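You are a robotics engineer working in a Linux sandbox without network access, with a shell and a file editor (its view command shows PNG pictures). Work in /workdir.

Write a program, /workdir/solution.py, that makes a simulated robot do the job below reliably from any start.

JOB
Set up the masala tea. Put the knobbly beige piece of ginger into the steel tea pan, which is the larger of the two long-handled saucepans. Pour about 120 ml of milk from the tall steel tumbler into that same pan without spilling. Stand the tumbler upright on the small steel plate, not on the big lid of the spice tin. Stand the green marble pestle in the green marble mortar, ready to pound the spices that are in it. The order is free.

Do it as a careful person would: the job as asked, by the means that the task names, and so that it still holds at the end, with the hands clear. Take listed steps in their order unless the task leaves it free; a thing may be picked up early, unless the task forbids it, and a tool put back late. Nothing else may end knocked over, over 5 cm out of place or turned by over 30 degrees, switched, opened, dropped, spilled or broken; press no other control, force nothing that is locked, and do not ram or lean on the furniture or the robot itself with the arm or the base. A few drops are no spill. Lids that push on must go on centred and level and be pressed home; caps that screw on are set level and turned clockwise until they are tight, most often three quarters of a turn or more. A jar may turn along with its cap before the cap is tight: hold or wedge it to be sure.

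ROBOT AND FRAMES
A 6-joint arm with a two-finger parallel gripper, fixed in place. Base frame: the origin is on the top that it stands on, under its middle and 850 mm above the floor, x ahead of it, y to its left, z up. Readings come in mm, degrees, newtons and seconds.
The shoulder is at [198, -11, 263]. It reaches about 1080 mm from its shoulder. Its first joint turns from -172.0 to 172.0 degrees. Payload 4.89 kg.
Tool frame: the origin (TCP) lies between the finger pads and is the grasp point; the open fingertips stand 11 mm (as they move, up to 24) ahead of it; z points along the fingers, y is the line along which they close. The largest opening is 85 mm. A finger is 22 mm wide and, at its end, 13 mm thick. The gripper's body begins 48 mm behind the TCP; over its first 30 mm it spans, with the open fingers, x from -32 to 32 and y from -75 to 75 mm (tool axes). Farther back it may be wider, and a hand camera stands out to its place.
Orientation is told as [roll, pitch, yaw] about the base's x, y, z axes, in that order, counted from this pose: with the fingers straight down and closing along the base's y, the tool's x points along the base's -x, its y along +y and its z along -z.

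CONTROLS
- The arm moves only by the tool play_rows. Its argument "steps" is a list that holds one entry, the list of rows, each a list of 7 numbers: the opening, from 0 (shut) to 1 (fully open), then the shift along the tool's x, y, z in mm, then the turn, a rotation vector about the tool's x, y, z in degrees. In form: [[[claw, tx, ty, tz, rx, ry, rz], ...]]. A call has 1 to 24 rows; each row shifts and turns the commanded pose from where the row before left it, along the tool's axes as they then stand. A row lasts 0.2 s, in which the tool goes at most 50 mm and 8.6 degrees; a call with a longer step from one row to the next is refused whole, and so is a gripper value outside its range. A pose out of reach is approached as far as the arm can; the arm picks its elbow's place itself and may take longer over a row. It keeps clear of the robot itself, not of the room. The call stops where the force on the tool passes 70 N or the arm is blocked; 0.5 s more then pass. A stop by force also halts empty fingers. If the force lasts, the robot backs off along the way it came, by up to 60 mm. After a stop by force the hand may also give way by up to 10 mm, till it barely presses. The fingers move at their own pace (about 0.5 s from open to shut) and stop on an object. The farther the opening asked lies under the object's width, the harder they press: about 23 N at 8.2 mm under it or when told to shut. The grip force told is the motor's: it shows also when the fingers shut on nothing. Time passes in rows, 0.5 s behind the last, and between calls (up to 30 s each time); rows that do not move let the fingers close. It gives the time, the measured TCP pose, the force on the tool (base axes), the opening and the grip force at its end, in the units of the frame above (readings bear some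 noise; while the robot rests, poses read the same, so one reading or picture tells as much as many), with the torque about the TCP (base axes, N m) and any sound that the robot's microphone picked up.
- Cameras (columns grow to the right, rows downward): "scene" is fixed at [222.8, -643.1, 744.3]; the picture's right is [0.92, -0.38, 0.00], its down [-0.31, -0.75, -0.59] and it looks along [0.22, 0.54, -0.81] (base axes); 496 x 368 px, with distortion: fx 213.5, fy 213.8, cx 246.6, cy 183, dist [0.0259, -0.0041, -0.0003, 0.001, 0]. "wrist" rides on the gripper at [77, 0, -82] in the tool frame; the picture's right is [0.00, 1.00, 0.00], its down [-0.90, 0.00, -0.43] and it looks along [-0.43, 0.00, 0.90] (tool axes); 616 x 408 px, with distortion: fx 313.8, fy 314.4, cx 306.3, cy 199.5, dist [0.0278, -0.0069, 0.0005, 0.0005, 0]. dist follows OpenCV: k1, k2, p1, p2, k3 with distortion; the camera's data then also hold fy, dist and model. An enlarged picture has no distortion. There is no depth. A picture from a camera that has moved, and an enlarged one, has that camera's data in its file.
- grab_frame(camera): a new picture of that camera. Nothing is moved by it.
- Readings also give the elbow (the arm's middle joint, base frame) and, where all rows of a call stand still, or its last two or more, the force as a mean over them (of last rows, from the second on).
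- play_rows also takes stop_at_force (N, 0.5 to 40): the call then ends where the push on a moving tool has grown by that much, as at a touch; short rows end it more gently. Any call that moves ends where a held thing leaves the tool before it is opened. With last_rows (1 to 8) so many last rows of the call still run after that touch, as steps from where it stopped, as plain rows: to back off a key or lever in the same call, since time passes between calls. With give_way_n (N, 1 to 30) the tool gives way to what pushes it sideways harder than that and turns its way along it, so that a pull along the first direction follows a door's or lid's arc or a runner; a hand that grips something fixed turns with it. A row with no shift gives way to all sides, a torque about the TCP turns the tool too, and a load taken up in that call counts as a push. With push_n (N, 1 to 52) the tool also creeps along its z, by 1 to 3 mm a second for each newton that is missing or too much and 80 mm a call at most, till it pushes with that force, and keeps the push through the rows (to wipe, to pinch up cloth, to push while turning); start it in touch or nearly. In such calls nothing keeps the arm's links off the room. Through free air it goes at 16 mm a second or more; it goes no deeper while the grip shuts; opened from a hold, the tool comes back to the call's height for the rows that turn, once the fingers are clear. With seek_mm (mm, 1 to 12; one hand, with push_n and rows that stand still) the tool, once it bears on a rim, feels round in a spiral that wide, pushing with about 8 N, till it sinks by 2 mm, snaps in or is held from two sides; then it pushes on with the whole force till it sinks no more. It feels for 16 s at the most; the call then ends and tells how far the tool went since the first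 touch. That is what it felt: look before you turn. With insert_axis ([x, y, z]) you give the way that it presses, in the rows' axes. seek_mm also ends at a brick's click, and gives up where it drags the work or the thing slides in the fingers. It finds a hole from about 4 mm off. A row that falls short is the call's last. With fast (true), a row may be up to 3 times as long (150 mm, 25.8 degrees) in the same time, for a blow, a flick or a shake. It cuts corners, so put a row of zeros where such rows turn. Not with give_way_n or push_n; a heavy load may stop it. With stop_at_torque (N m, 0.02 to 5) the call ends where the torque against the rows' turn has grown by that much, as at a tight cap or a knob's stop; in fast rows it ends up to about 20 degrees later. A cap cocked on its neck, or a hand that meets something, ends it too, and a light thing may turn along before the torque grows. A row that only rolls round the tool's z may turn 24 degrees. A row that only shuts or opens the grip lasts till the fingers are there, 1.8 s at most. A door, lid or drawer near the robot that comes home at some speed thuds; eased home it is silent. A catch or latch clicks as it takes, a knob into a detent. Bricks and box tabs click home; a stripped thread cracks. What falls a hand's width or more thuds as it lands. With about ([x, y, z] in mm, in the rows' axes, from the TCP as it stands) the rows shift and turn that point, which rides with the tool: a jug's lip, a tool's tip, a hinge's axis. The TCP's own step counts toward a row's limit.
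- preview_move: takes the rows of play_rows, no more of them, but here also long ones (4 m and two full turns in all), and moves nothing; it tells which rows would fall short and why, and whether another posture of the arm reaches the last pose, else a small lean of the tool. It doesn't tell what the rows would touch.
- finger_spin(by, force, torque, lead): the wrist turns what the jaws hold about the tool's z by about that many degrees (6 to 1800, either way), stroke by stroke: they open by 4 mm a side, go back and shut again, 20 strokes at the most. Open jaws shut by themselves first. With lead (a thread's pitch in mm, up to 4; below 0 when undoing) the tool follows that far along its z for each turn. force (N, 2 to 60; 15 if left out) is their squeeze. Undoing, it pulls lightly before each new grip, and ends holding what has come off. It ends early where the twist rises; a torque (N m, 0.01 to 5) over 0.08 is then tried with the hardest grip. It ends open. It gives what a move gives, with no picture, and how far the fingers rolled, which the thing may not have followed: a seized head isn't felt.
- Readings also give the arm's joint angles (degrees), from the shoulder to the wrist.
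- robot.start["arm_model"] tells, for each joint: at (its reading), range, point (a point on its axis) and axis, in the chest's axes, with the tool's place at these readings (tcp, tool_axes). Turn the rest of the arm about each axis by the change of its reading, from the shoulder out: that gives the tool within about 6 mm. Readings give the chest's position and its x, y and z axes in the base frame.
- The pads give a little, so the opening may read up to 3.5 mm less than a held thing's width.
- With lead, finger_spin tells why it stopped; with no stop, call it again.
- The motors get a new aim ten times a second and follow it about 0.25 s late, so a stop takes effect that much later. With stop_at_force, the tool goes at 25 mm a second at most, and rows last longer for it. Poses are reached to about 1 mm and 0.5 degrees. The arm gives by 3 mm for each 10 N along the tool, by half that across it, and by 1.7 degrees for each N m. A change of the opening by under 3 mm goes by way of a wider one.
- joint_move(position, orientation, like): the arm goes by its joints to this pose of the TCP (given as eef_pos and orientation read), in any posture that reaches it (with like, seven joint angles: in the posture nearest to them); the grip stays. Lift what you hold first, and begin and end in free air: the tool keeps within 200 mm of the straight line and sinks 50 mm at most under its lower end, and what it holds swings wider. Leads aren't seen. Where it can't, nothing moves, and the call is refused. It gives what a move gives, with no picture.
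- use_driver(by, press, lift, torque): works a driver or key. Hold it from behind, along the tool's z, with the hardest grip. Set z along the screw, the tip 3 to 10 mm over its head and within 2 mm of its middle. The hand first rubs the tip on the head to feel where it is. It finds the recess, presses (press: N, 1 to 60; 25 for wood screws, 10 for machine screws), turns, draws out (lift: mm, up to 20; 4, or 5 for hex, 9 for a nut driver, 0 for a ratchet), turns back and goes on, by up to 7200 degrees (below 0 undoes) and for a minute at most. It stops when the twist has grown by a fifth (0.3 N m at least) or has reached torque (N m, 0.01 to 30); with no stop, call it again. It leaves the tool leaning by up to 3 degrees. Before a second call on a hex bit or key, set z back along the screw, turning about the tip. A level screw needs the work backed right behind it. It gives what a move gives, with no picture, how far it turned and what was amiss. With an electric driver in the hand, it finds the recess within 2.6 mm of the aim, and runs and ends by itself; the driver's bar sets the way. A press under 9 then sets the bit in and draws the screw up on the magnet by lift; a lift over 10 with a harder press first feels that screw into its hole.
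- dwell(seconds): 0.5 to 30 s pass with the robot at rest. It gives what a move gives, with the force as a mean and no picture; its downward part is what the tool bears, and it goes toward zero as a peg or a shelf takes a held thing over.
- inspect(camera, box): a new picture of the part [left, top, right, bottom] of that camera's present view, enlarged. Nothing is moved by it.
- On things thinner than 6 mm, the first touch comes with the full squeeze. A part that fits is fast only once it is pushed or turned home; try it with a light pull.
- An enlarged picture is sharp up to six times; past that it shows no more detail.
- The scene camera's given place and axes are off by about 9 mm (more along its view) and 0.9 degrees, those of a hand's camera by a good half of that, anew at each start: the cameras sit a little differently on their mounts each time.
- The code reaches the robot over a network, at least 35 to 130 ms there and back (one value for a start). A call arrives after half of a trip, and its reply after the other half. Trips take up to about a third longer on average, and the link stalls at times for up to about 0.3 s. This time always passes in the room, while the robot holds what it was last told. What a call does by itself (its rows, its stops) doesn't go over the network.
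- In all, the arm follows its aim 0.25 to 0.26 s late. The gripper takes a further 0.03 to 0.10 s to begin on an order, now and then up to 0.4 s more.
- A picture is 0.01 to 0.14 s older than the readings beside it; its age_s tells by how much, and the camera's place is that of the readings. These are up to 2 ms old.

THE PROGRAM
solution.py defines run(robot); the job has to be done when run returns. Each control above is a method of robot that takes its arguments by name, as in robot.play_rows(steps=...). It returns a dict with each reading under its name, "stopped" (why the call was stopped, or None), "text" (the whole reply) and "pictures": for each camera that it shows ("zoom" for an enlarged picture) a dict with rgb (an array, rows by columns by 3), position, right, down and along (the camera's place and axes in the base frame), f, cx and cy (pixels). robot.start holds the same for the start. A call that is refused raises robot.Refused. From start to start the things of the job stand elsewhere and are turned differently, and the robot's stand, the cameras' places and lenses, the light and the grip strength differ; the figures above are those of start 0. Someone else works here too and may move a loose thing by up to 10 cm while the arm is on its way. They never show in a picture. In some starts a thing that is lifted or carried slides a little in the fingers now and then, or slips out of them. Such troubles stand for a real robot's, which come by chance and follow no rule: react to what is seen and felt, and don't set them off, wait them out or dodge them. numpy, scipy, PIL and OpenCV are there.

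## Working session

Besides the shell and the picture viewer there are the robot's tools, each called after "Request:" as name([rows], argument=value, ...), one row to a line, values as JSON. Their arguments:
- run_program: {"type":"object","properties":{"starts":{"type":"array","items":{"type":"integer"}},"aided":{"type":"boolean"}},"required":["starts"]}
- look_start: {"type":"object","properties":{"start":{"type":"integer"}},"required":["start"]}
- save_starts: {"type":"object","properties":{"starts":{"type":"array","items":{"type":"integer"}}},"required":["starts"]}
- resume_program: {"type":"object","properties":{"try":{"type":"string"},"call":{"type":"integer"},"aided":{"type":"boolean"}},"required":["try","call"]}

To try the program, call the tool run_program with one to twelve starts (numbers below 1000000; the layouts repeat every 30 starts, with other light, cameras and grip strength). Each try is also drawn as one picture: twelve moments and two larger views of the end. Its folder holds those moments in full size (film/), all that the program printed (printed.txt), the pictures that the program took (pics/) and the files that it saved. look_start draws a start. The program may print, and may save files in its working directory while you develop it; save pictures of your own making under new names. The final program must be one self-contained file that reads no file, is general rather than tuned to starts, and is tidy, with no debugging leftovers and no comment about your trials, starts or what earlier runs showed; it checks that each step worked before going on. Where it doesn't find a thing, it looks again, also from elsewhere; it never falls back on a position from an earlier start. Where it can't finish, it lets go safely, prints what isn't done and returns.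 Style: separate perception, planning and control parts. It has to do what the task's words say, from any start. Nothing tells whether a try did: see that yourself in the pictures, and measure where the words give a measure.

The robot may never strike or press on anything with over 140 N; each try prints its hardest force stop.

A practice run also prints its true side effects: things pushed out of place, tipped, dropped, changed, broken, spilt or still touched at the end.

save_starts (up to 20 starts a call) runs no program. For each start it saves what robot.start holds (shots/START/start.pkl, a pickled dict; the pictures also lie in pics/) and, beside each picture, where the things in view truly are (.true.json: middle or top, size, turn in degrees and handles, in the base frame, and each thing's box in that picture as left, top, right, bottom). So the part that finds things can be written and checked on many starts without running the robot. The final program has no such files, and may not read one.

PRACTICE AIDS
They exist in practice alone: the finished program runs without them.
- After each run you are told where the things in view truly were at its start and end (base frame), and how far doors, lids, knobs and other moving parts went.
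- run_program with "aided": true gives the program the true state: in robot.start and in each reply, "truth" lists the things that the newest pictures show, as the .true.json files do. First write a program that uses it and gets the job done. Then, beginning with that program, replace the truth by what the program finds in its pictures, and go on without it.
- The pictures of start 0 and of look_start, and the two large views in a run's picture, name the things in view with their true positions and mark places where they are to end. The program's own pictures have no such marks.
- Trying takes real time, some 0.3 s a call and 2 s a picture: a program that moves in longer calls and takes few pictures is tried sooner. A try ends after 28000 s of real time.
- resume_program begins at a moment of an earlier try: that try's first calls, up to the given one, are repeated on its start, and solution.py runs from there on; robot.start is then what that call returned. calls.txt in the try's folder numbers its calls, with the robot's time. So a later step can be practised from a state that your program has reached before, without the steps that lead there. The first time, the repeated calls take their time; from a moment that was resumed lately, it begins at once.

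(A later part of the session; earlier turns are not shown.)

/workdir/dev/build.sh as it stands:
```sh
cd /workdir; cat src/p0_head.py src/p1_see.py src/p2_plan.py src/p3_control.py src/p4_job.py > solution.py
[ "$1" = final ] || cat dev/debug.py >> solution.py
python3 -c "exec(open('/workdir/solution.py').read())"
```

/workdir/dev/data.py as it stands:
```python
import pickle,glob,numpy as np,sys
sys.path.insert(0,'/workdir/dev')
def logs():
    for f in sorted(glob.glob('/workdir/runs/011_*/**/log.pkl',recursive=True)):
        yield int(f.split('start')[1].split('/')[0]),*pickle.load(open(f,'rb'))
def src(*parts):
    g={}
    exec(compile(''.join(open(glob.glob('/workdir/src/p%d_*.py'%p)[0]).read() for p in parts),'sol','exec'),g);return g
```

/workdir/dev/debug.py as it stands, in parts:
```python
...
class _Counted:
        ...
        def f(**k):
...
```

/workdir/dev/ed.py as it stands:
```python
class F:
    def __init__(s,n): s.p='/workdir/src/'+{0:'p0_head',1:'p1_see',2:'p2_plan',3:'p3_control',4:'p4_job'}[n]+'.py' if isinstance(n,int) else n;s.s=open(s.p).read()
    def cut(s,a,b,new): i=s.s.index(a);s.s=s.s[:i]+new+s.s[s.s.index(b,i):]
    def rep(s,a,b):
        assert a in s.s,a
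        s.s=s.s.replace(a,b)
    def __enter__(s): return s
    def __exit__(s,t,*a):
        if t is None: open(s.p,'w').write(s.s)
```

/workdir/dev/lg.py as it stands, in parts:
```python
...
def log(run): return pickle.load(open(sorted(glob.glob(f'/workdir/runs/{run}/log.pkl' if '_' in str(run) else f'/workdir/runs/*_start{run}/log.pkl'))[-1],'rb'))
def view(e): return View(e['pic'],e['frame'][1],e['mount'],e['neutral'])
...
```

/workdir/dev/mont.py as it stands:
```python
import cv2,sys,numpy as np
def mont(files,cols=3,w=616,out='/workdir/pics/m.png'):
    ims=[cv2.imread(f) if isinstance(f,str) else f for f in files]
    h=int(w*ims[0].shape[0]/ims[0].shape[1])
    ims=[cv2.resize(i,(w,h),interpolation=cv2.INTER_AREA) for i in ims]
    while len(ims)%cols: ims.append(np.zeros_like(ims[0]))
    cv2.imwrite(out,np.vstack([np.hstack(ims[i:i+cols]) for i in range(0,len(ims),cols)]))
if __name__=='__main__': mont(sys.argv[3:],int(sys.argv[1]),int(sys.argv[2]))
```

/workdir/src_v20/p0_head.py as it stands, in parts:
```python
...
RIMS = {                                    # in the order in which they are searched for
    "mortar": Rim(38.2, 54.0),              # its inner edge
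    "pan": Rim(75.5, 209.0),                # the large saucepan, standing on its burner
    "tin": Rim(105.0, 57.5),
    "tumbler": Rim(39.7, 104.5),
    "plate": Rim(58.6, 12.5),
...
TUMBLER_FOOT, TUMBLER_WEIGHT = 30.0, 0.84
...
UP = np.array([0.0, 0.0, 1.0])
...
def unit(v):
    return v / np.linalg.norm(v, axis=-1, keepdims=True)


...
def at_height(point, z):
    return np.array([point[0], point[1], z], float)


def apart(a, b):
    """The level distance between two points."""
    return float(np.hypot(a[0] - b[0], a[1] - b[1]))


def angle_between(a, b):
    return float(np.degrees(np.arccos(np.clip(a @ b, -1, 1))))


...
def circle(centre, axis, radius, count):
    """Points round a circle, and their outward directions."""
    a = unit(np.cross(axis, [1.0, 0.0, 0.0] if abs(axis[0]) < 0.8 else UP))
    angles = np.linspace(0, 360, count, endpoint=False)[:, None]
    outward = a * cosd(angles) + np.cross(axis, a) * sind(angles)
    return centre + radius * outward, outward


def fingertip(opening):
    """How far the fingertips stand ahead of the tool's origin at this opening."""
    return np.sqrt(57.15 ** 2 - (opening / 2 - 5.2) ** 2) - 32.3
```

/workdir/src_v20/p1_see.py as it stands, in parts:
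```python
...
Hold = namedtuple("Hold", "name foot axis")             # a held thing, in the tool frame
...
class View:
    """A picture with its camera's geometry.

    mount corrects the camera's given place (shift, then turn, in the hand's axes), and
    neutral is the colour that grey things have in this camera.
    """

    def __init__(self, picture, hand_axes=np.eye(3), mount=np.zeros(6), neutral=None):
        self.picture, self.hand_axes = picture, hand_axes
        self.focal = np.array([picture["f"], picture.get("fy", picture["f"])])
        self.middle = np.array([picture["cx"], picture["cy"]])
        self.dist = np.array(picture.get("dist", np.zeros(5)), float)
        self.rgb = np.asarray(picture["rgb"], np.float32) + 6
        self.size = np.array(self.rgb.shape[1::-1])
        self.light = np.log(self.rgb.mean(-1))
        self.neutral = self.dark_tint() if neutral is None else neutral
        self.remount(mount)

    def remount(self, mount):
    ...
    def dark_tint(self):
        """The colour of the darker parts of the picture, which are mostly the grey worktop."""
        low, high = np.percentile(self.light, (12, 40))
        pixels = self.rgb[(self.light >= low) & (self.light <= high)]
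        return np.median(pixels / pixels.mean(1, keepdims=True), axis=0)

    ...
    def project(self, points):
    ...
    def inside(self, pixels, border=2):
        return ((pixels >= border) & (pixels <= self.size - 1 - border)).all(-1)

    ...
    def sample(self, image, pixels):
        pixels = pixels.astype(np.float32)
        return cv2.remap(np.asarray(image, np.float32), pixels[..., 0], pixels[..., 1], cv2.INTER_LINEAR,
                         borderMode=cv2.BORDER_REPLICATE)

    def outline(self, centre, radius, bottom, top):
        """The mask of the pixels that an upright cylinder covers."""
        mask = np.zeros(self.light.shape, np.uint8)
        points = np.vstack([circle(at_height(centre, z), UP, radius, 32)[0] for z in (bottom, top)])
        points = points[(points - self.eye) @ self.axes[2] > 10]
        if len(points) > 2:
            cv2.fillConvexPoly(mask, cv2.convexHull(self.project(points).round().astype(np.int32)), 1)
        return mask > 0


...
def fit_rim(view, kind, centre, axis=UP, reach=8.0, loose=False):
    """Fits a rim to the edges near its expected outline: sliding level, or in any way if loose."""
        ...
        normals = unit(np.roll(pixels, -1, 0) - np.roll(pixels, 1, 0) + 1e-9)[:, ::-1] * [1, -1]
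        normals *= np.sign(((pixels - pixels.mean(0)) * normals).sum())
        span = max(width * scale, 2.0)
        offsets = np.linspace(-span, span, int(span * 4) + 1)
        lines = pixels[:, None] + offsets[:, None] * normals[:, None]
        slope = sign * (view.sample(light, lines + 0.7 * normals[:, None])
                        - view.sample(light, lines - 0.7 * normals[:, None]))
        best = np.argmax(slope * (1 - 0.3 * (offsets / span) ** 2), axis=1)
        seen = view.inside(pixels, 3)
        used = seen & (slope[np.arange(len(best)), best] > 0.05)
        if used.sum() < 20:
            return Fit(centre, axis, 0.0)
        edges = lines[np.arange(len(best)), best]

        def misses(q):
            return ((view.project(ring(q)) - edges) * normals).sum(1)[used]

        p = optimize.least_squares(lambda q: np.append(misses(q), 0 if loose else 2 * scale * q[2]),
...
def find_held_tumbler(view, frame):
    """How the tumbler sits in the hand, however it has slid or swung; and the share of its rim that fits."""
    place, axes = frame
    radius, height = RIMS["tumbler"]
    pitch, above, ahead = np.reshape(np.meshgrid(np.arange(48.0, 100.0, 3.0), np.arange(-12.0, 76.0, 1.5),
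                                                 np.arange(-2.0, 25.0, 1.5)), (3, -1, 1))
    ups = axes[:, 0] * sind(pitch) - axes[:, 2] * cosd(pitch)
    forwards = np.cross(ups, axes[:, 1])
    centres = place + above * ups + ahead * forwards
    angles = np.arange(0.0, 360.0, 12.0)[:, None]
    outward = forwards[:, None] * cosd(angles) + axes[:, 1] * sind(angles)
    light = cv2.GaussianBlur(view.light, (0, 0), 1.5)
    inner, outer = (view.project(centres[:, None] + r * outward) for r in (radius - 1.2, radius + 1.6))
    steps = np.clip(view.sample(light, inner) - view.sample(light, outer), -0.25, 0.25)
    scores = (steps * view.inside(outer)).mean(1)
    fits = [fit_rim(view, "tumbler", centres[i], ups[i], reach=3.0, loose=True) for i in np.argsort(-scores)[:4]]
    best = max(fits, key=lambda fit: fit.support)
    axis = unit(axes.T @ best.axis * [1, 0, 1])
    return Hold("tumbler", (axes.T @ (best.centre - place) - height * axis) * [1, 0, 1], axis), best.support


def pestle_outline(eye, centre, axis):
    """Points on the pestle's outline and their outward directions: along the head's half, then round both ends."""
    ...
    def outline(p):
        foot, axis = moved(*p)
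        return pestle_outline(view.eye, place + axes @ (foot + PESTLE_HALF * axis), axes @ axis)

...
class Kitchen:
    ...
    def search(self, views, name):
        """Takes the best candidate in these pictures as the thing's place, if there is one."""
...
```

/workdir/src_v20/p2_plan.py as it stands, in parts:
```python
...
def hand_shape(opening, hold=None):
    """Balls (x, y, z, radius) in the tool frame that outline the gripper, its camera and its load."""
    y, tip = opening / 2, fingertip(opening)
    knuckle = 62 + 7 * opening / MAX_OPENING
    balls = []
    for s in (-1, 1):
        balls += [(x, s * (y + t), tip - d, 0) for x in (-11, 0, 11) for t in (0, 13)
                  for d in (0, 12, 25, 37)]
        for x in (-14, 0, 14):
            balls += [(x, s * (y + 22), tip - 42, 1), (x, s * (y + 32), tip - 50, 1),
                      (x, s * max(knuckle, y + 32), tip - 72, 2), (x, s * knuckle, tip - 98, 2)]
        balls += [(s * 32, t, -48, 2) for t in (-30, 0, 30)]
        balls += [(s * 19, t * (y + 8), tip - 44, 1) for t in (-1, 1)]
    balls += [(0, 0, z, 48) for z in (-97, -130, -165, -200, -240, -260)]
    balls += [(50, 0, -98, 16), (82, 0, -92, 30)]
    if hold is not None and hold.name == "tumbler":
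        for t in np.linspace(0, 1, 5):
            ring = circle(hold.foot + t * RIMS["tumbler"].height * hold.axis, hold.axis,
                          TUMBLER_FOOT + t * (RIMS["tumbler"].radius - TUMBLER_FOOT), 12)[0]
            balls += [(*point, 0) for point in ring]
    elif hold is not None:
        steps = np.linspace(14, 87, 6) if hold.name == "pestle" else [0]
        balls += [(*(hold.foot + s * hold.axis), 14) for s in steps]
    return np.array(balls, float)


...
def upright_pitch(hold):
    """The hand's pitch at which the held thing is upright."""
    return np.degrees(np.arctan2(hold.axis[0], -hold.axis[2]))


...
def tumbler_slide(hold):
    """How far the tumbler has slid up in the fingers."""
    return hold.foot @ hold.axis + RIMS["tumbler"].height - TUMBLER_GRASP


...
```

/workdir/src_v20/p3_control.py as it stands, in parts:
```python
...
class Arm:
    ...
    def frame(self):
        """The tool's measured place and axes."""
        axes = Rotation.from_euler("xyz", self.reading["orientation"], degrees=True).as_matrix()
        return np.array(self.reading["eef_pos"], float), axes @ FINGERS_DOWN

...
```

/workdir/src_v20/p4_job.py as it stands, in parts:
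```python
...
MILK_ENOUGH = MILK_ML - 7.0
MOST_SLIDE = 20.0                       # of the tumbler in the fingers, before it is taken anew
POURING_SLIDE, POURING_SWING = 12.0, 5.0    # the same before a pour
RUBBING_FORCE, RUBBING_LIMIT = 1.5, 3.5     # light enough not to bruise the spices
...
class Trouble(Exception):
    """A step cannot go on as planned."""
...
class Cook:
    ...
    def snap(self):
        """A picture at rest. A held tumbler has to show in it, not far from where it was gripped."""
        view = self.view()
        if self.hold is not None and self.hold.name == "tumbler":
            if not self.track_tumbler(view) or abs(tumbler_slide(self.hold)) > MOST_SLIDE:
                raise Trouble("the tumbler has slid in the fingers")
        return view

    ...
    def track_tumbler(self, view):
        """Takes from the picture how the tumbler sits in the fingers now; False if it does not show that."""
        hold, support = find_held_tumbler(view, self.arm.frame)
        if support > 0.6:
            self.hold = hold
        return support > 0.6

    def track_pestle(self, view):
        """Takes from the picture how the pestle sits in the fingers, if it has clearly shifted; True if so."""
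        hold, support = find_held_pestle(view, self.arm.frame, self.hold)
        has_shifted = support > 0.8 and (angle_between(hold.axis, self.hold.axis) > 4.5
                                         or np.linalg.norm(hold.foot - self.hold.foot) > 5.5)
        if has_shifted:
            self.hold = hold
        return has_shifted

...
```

View /workdir/pics/m.png

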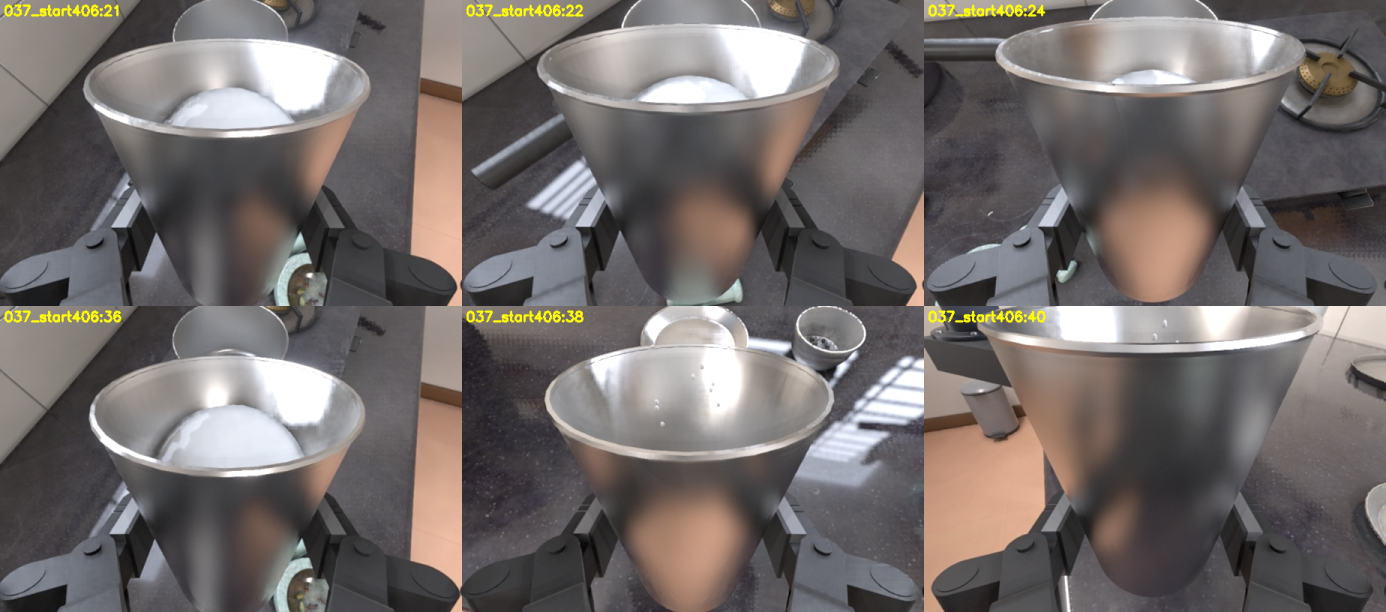

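```bash
cd /workdir/dev; python3 - <<'E'
from ed import F
with F(1) as f:
    f.rep('''    mount corrects the camera's given place (shift, then turn, in the hand's axes), and
    neutral is the colour that grey things have in this camera.
''','''    mount corrects the camera's given place (shift, then turn, in the hand's axes), neutral is the
    colour that grey things have in this camera, and covered marks the pixels that a held tumbler hides.
''')
    f.rep('''        self.neutral = self.dark_tint() if neutral is None else neutral
''','''        self.neutral = self.dark_tint() if neutral is None else neutral
        self.covered = np.zeros(self.light.shape, bool)
''')
    f.rep('''    def outline(self, centre, radius, bottom, top):
        """The mask of the pixels that an upright cylinder covers."""
        mask = np.zeros(self.light.shape, np.uint8)
        points = np.vstack([circle(at_height(centre, z), UP, radius, 32)[0] for z in (bottom, top)])
        points =''','''    def outline(self, centre, radius, bottom, top):
        """The mask of the pixels that an upright cylinder covers."""
        return self.hull(np.vstack([circle(at_height(centre, z), UP, radius, 32)[0] for z in (bottom, top)]))

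    def hull(self, points):
        mask = np.zeros(self.light.shape, np.uint8)
        points =''')
    f.rep('''        seen = view.inside(pixels, 3)
        used''','''        seen = view.inside(pixels, 3) & (view.sample(view.covered, pixels[None])[0] < 0.5)
        used''')
    f.rep('''    axis = unit(axes.T @ best.axis * [1, 0, 1])
    return Hold("tumbler", (axes.T @ (best.centre - place) - height * axis) * [1, 0, 1], axis), best.support
''','''    axis = unit(axes.T @ best.axis * [1, 0, 1])
    hold = Hold("tumbler", (axes.T @ (best.centre - place) - height * axis) * [1, 0, 1], axis)
    whole = view.inside(view.project(circle(best.centre, best.axis, radius, 24)[0]), 0).all()
    return hold, best.support * whole
''')
    f.rep('''and the share of its rim that fits."""
    place, axes = frame
    radius, height''','''and the share of its rim that fits.

    A rim that is cut off by the picture's edge does not count, as it leaves the swing open.
    """
    place, axes = frame
    radius, height''')
with F(0) as f:
    f.rep('''def fingertip(opening):''','''def tumbler_shell(hold):
    """Points on the held tumbler's outside, in the tool frame."""
    radius, height = RIMS["tumbler"]
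    return np.vstack([circle(hold.foot + t * height * hold.axis, hold.axis,
                             TUMBLER_FOOT + t * (radius - TUMBLER_FOOT), 16)[0] for t in np.linspace(0, 1, 5)])


def fingertip(opening):''')
with F(2) as f:
    f.cut('''        for t in np.linspace(0, 1, 5):
            ring =''','''    elif hold is not None:''','''        balls += [(*point, 0) for point in tumbler_shell(hold)]
''')
with F(4) as f:
    f.cut("MOST_SLIDE = 20.0","POURING_SLIDE,","MOST_SLIDE = (-20.0, 14.0)              # of the tumbler down and up in the fingers, before it is taken anew\n")
    f.rep('''            if not self.track_tumbler(view) or abs(tumbler_slide(self.hold)) > MOST_SLIDE:
                raise Trouble("the tumbler has slid in the fingers")
''','''            if not (self.track_tumbler(view) and MOST_SLIDE[0] < tumbler_slide(self.hold) < MOST_SLIDE[1]):
                raise Trouble("the tumbler has slid in the fingers")
            place, axes = self.arm.frame
            view.covered = view.hull(place + tumbler_shell(self.hold) @ axes.T)
''')
    f.cut('''        has_shifted = support > 0.8''','''        if has_shifted:''','''        doubt = 4.5 + 36 * max(0.9 - support, 0)
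        has_shifted = support > 0.75 and (angle_between(hold.axis, self.hold.axis) > doubt
                                          or np.linalg.norm(hold.foot - self.hold.foot) > doubt + 1)
''')
E
cd ..; cat > dev/t_cov.py <<'E'
import sys,glob,re;sys.path.insert(0,'/workdir/dev')
from lg import *
for d in sys.argv[1:]:
    run=d.split('/')[-1];L=log(run);o=[]
    conf={int(m[3]):(m[1],m[2]) for m in (re.search(r'confirm (pan|plate) (\w+) .* pic(\d+)',l) for l in open(d+'/dbg.txt')) if m}
    for i,e in enumerate(L):
        if e['hold'] and e['hold'][0]=='tumbler':
            v=view(e);h,s=find_held_tumbler(v,e['frame']);t=f'{i}: sl{tumbler_slide(h):.0f} s{s:.2f}'
            if i in conf:
                n=conf[i][0];c=e['things'][n][0];a=fit_rim(v,n,c);p,ax=e['frame'];v.covered=v.hull(p+tumbler_shell(h)@ax.T);b=fit_rim(v,n,c)
                t+=f' {n} {a.support:.2f}->{b.support:.2f} d{apart(b.centre,c):.1f}'
            if i in conf or s<0.7: o.append(t)
    print(run[-3:],' | '.join(o),flush=True)
E
export OMP_NUM_THREADS=1 OPENBLAS_NUM_THREADS=1; python3 dev/t_cov.py runs/037_start40* > /tmp/a.txt & python3 dev/t_cov.py runs/037_start41* > /tmp/b.txt; wait; cat /tmp/a.txt /tmp/b.txt
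```

```text
402 23: sl-1 s0.94 pan 0.92->0.96 d1.2 | 25: sl-0 s0.82 plate 0.96->0.96 d1.5
403 23: sl-1 s0.90 pan 0.95->0.95 d1.3 | 25: sl-1 s0.90 plate 0.99->0.99 d1.3 | 26: sl-1 s0.64
406 21: sl12 s0.99 pan 0.47->0.56 d1.2 | 22: sl17 s0.97 pan 0.00->0.00 d0.0 | 24: sl20 s0.93 pan 0.32->0.00 d0.0 | 36: sl6 s0.95 pan 0.56->0.66 d0.9 | 38: sl11 s0.70 plate 0.44->0.52 d1.9 | 39: sl24 s0.00 | 40: sl19 s0.70 | 50: sl-0 s0.79 plate 0.85->0.98 d1.1
407 21: sl-1 s0.94 pan 0.98->0.98 d1.3 | 23: sl-0 s0.74 plate 0.93->0.93 d2.3
412 21: sl0 s0.96 pan 0.95->0.95 d0.6 | 23: sl0 s0.83 plate 0.94->0.93 d1.3
413 21: sl-0 s0.96 pan 0.92->0.92 d0.7 | 23: sl0 s0.77 plate 0.86->0.86 d1.6
414 23: sl-1 s0.95 pan 0.99->0.99 d0.7 | 25: sl6 s0.72 plate 0.78->1.00 d1.1 | 26: sl14 s0.69
415 25: sl-1 s0.89 pan 0.97->0.97 d1.2 | 27: sl2 s0.80 plate 0.99->0.99 d1.5
416 25: sl0 s0.89 pan 0.88->0.93 d0.7 | 27: sl0 s0.89 plate 0.89->0.98 d1.1
417 21: sl0 s0.94 pan 0.92->0.99 d0.9 | 23: sl0 s0.84 plate 0.91->0.96 d1.6
418 21: sl-1 s0.93 pan 0.99->0.99 d1.3 | 23: sl-0 s0.75 plate 0.98->0.98 d2.2
419 21: sl-1 s0.89 pan 0.97->0.97 d0.6 | 23: sl-1 s0.80 plate 0.99->0.99 d1.2
```

```bash
cd /workdir/dev; python3 - <<'E'
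from ed import F
with F(1) as f:
    f.rep('''    whole = view.inside(view.project(circle(best.centre, best.axis, radius, 24)[0]), 0).all()
    return hold, best.support * whole
''','''    whole = view.inside(view.project(circle(best.centre, best.axis, radius, 24)[0]), 0).all()
    return hold, best.support * (whole and (view.eye - best.centre) @ best.axis > 7)
''')
    f.rep("A rim that is cut off by the picture's edge does not count","A rim that is seen edge-on or cut off by the picture's border does not count")
E
cd ..; export OMP_NUM_THREADS=1 OPENBLAS_NUM_THREADS=1; python3 dev/t_cov.py runs/037_start406 runs/033_start19* > /tmp/a.txt & python3 dev/t_cov.py runs/031_start* runs/030_start*  > /tmp/b.txt; wait; cat /tmp/a.txt /tmp/b.txt | sed -E 's/ d[0-9.]+//g' | cut -c1-260
```

```text
406 21: sl12 s0.99 pan 0.47->0.56 | 22: sl17 s0.97 pan 0.00->0.00 | 24: sl20 s0.93 pan 0.32->0.00 | 36: sl6 s0.95 pan 0.56->0.66 | 38: sl11 s0.70 plate 0.44->0.52 | 39: sl24 s0.00 | 40: sl19 s0.00 | 50: sl-0 s0.79 plate 0.85->0.98
190 19: sl-1 s0.96 pan 0.96->0.96 | 21: sl-1 s0.84 plate 0.78->0.98
191 30: sl0 s0.98 pan 0.92->0.93 | 32: sl0 s0.89 plate 0.93->0.97
193 30: sl-1 s0.96 pan 0.92->0.92 | 32: sl0 s0.96 plate 0.90->0.90 | 33: sl-0 s0.58
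195 28: sl0 s0.92 pan 0.95->0.95 | 30: sl0 s0.82 plate 0.98->0.98
196 33: sl-1 s0.95 pan 0.97->0.97 | 35: sl-1 s0.73 plate 0.95->0.95 | 45: sl1 s0.85 plate 0.94->0.94 | 55: sl1 s0.88 plate 0.95->0.95 | 65: sl1 s0.90 plate 0.91->0.91 | 75: sl1 s0.81 plate 0.95->0.95 | 85: sl0 s0.91 plate 0.99->0.99 | 95: sl1 s0.81 plate 0.97-
197 28: sl1 s0.95 pan 0.86->0.96 | 30: sl0 s0.76 plate 0.81->0.97
198 28: sl1 s0.94 pan 0.82->0.99 | 30: sl1 s0.82 plate 0.84->0.99 | 31: sl2 s0.67
199 28: sl-1 s0.94 pan 0.99->0.99 | 30: sl-2 s0.74 plate 0.93->0.93
183 19: sl1 s0.97 pan 0.95->0.97 | 21: sl0 s0.79 plate 0.98->0.98
184 19: sl-0 s0.92 pan 0.91->0.96 | 21: sl-0 s0.77 plate 0.90->0.96
185 21: sl1 s0.98 pan 0.84->0.97 | 23: sl1 s0.73 plate 0.87->0.96
186 19: sl-0 s0.93 pan 0.98->0.98 | 21: sl0 s0.78 plate 0.93->0.93
188 19: sl7 s0.96 pan 0.78->0.95 | 21: sl7 s0.77 plate 0.81->1.00
190 
191 
193 19: sl-1 s0.97 pan 0.91->0.93 | 21: sl1 s0.95 plate 0.87->0.91 | 22: sl1 s0.59
194 19: sl-1 s0.96 pan 0.83->0.97 | 21: sl-1 s0.86 plate 0.92->0.96 | 22: sl-1 s0.67
196 
201 64: sl2 s0.93 pan 0.98->0.98 | 66: sl2 s0.91 pan 0.96->0.96 | 75: sl1 s0.92 pan 0.75->0.75 | 77: sl1 s0.88 pan 0.81->0.81 | 79: sl2 s0.89 plate 0.98->0.98
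208 
180 19: sl-1 s0.94 pan 0.78->0.96 | 21: sl-1 s0.81 plate 0.83->0.99
181 22: sl-1 s0.96 pan 0.81->0.99 | 24: sl-1 s0.77 plate 0.85->1.00
182 19: sl-60 s0.00 | 20: sl-61 s0.00 | 28: sl-2 s0.94 pan 0.76->0.96 | 30: sl-1 s0.77 plate 0.81->0.99
187 19: sl4 s0.92 pan 0.66->0.97 | 21: sl4 s0.93 plate 0.59->0.86
189 19: sl1 s0.96 pan 0.76->0.97 | 21: sl1 s0.85 plate 0.75->0.99
192 21: sl-0 s0.93 pan 0.71->0.96 | 23: sl-1 s0.65 plate 0.73->0.97
```

```bash
cd /workdir; grep -E "find_held|TROUBLE|stand_tumbler|touch_down" runs/030_start182/dbg.txt | head -8 | cut -c1-150; cat > /tmp/t.py <<'E'
import sys;sys.path.insert(0,'/workdir/dev')
from lg import *
L=log('030_start182')
for i in(19,20):
    e=L[i];v=view(e);h,s=find_held_tumbler(v,e['frame']);p,ax=e['frame'];c=p+ax@(h.foot+104.5*h.axis);px=v.project(circle(c,ax@h.axis,39.7,24)[0]);print(h,px.min(0),px.max(0),(v.eye-c)@(ax@h.axis))
E
python3 /tmp/t.py; grep -h -E "find_held_tumbler" runs/0[23]*/dbg.txt | awk '{print}' | sed -E 's/.*foot\[ *([-0-9.]+) .*up([0-9.]+) ([0-9.]+).*/\1 \2 \3/' | awk '$1<-62' | sort -n | tr '\n' '|'
```

```text
[109] find_held_tumbler hold foot[-72.2  -0.   20.2] up79.9 0.93 pic18 w71.2
[117] find_held_tumbler hold foot[-33.8  -0.   32.3] up58.3 0.30 pic19 w75.3
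[117] TROUBLE in snap the tumbler has slid in the fingers [ 621.5 -423.1  335.6  -23.7   52.1] 75.3 None
[124] find_held_tumbler hold foot[-44.8  -0.   48.2] up53.0 0.26 pic20 w74.9
[126] TROUBLE in move the hand was stopped [ 208.4 -302.8  118.1  108.    79.9] 74.9 stopped in row 2: the force on the tool changed by as much as was
[170] find_held_tumbler hold foot[-55.7  -0.   18.6] up79.2 0.97 pic27 w69.2
[178] find_held_tumbler hold foot[-56.2   0.   19.1] up78.9 0.94 pic28 w69.2
[182] find_held_tumbler hold foot[-55.3   0.   19. ] up78.9 0.98 pic29 w69.2
Hold(name='tumbler', foot=array([-105.7,    0. ,   48.5]), axis=array([ 0.9,  0. , -0.4])) [210.5 218.2] [426.7 430.9] 113.12309809215287
Hold(name='tumbler', foot=array([-107.7,   -0. ,   48.1]), axis=array([ 0.9,  0. , -0.4])) [214.2 222.6] [430.3 437.3] 114.48756868929004
-93.5 80.3 0.91|-83.1 75.0 0.48|-80.8 101.0 0.39|-75.9 68.6 0.50|-72.2 79.9 0.93|-70.2 55.3 0.99|-69.7 54.9 0.92|-68.1 79.2 0.73|-67.7 78.2 0.84|-67.7 78.3 0.84|-67.7 78.3 0.85|-67.7 79.1 0.83|-67.7 79.1 0.88|-67.7 79.2 0.84|-67.7 79.8 0.91|-67.6 79.0 0.84|-67.6 79.2 0.98|-67.6 80.3 0.91|-67.5 78.9 0.81|-67.5 79.0 0.85|-67.5 79.9 0.84|-67.4 78.8 0.83|-67.4 78.9 0.92|-67.4 79.6 0.91|-67.3 78.8 0.84|-67.3 79.3 0.83|-67.2 78.9 0.81|-67.2 79.4 0.85|-67.2 79.5 0.94|-67.2 79.8 0.86|-67.1 79.7 1.00|-67.1 79.8 0.94|-67. 78.8 0.85|-67. 79.3 0.88|-66.9 78.8 0.80|-66.8 79.7 0.88|-66.8 79.9 0.95|-66.7 79.2 0.80|-66.7 80.0 0.85|-66.6 78.0 0.74|-66.6 78.1 0.89|-66.6 79.1 0.82|-66.6 79.3 0.89|-66.5 77.3 0.81|-66.5 77.9 0.86|-66.5 78.1 0.88|-66.5 78.2 0.83|-66.5 78.3 0.84|-66.4 78.0 0.85|-66.4 78.2 0.85|-66.4 79.7 0.92|-66.4 80.9 0.77|-66.3 78.3 0.82|-66.3 78.6 0.88|-66.2 79.8 0.93|-66.1 77.5 0.83|-66.1 78.4 0.86|-66.1 79.0 0.85|-66. 77.9 0.98|-66. 78.9 0.82|-66.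 79.4 0.94|-65.9 77.6 0.88|-65.9 78.7 0.85|-65.6 78.9 0.88|-65.5 79.8 0.93|-65.3 74.4 0.93|-64.9 71.5 0.98|-64.5 77.1 0.86|-64.4 73.5 0.89|-64.3 75.5 0.92|-64.3 77.0 0.92|-64.1 71.0 0.91|-63.5 70.0 0.98|-63.4 68.0 0.91|-63.4 70.0 0.95|-63.3 72.1 0.70|-63.2 70.0 0.98|-63.1 77.3 0.84|-63. 67.8 0.92|-62.7 76.3 0.81|-62.7 77.2 0.88|-62.7 77.2 0.89|-62.7 77.3 0.83|
```

```bash
cd /workdir/dev; python3 - <<'E'
from ed import F
with F(1) as f:
    f.cut('''    best = max(fits, key=lambda fit: fit.support)
    axis = unit(axes.T''','''def pestle_outline''','''    fits = [fit._replace(support=fit.support * ((view.eye - fit.centre) @ fit.axis > 7)) for fit in fits]
    best = max(fits, key=lambda fit: fit.support)
    axis = unit(axes.T @ best.axis * [1, 0, 1])
    return Hold("tumbler", (axes.T @ (best.centre - place) - height * axis) * [1, 0, 1], axis), best.support


''')
    f.rep("A rim that is seen edge-on or cut off by the picture's border does not count, as it leaves the swing open.","A rim that would be seen edge-on does not count, as any single edge fits it.")
    f.rep("np.arange(-12.0, 76.0, 1.5)","np.arange(-12.0, 82.0, 1.5)")
E
cd ..; export OMP_NUM_THREADS=1 OPENBLAS_NUM_THREADS=1; cat > /tmp/t.py <<'E'
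import sys;sys.path.insert(0,'/workdir/dev')
from lg import *
for r,ids in(('030_start182',(19,20)),('037_start406',(24,25,26,27,38,39,40))):
  L=log(r)
  for i in ids:
    e=L[i];v=view(e);h,s=find_held_tumbler(v,e['frame']);print(r,i,h.foot,round(upright_pitch(h),1),round(s,2),e['width'])
E
python3 /tmp/t.py
```

```text
030_start182 19 [-105.7    0.    48.5] 67.2 0.73 75.3
030_start182 20 [-107.7   -0.    48.1] 67.5 0.76 74.9
037_start406 24 [-34.2  -0.   15.8] 78.8 0.93 64.8
037_start406 25 [-34.5  -0.   15.6] 79.0 0.95 64.8
037_start406 26 [-31.8  -0.   14.7] 79.4 0.93 64.1
037_start406 27 [-32.3   0.   14.9] 79.4 0.73 64.1
037_start406 38 [-42.8  -0.   18.5] 76.8 0.7 65.9
037_start406 39 [-29.1   0.   16.5] 76.7 0.96 63.7
037_start406 40 [-36.6   0.   -9.3] 95.3 0.0 62.9
```

```bash
cd /workdir; sh dev/build.sh
```

```text
(no output)
```

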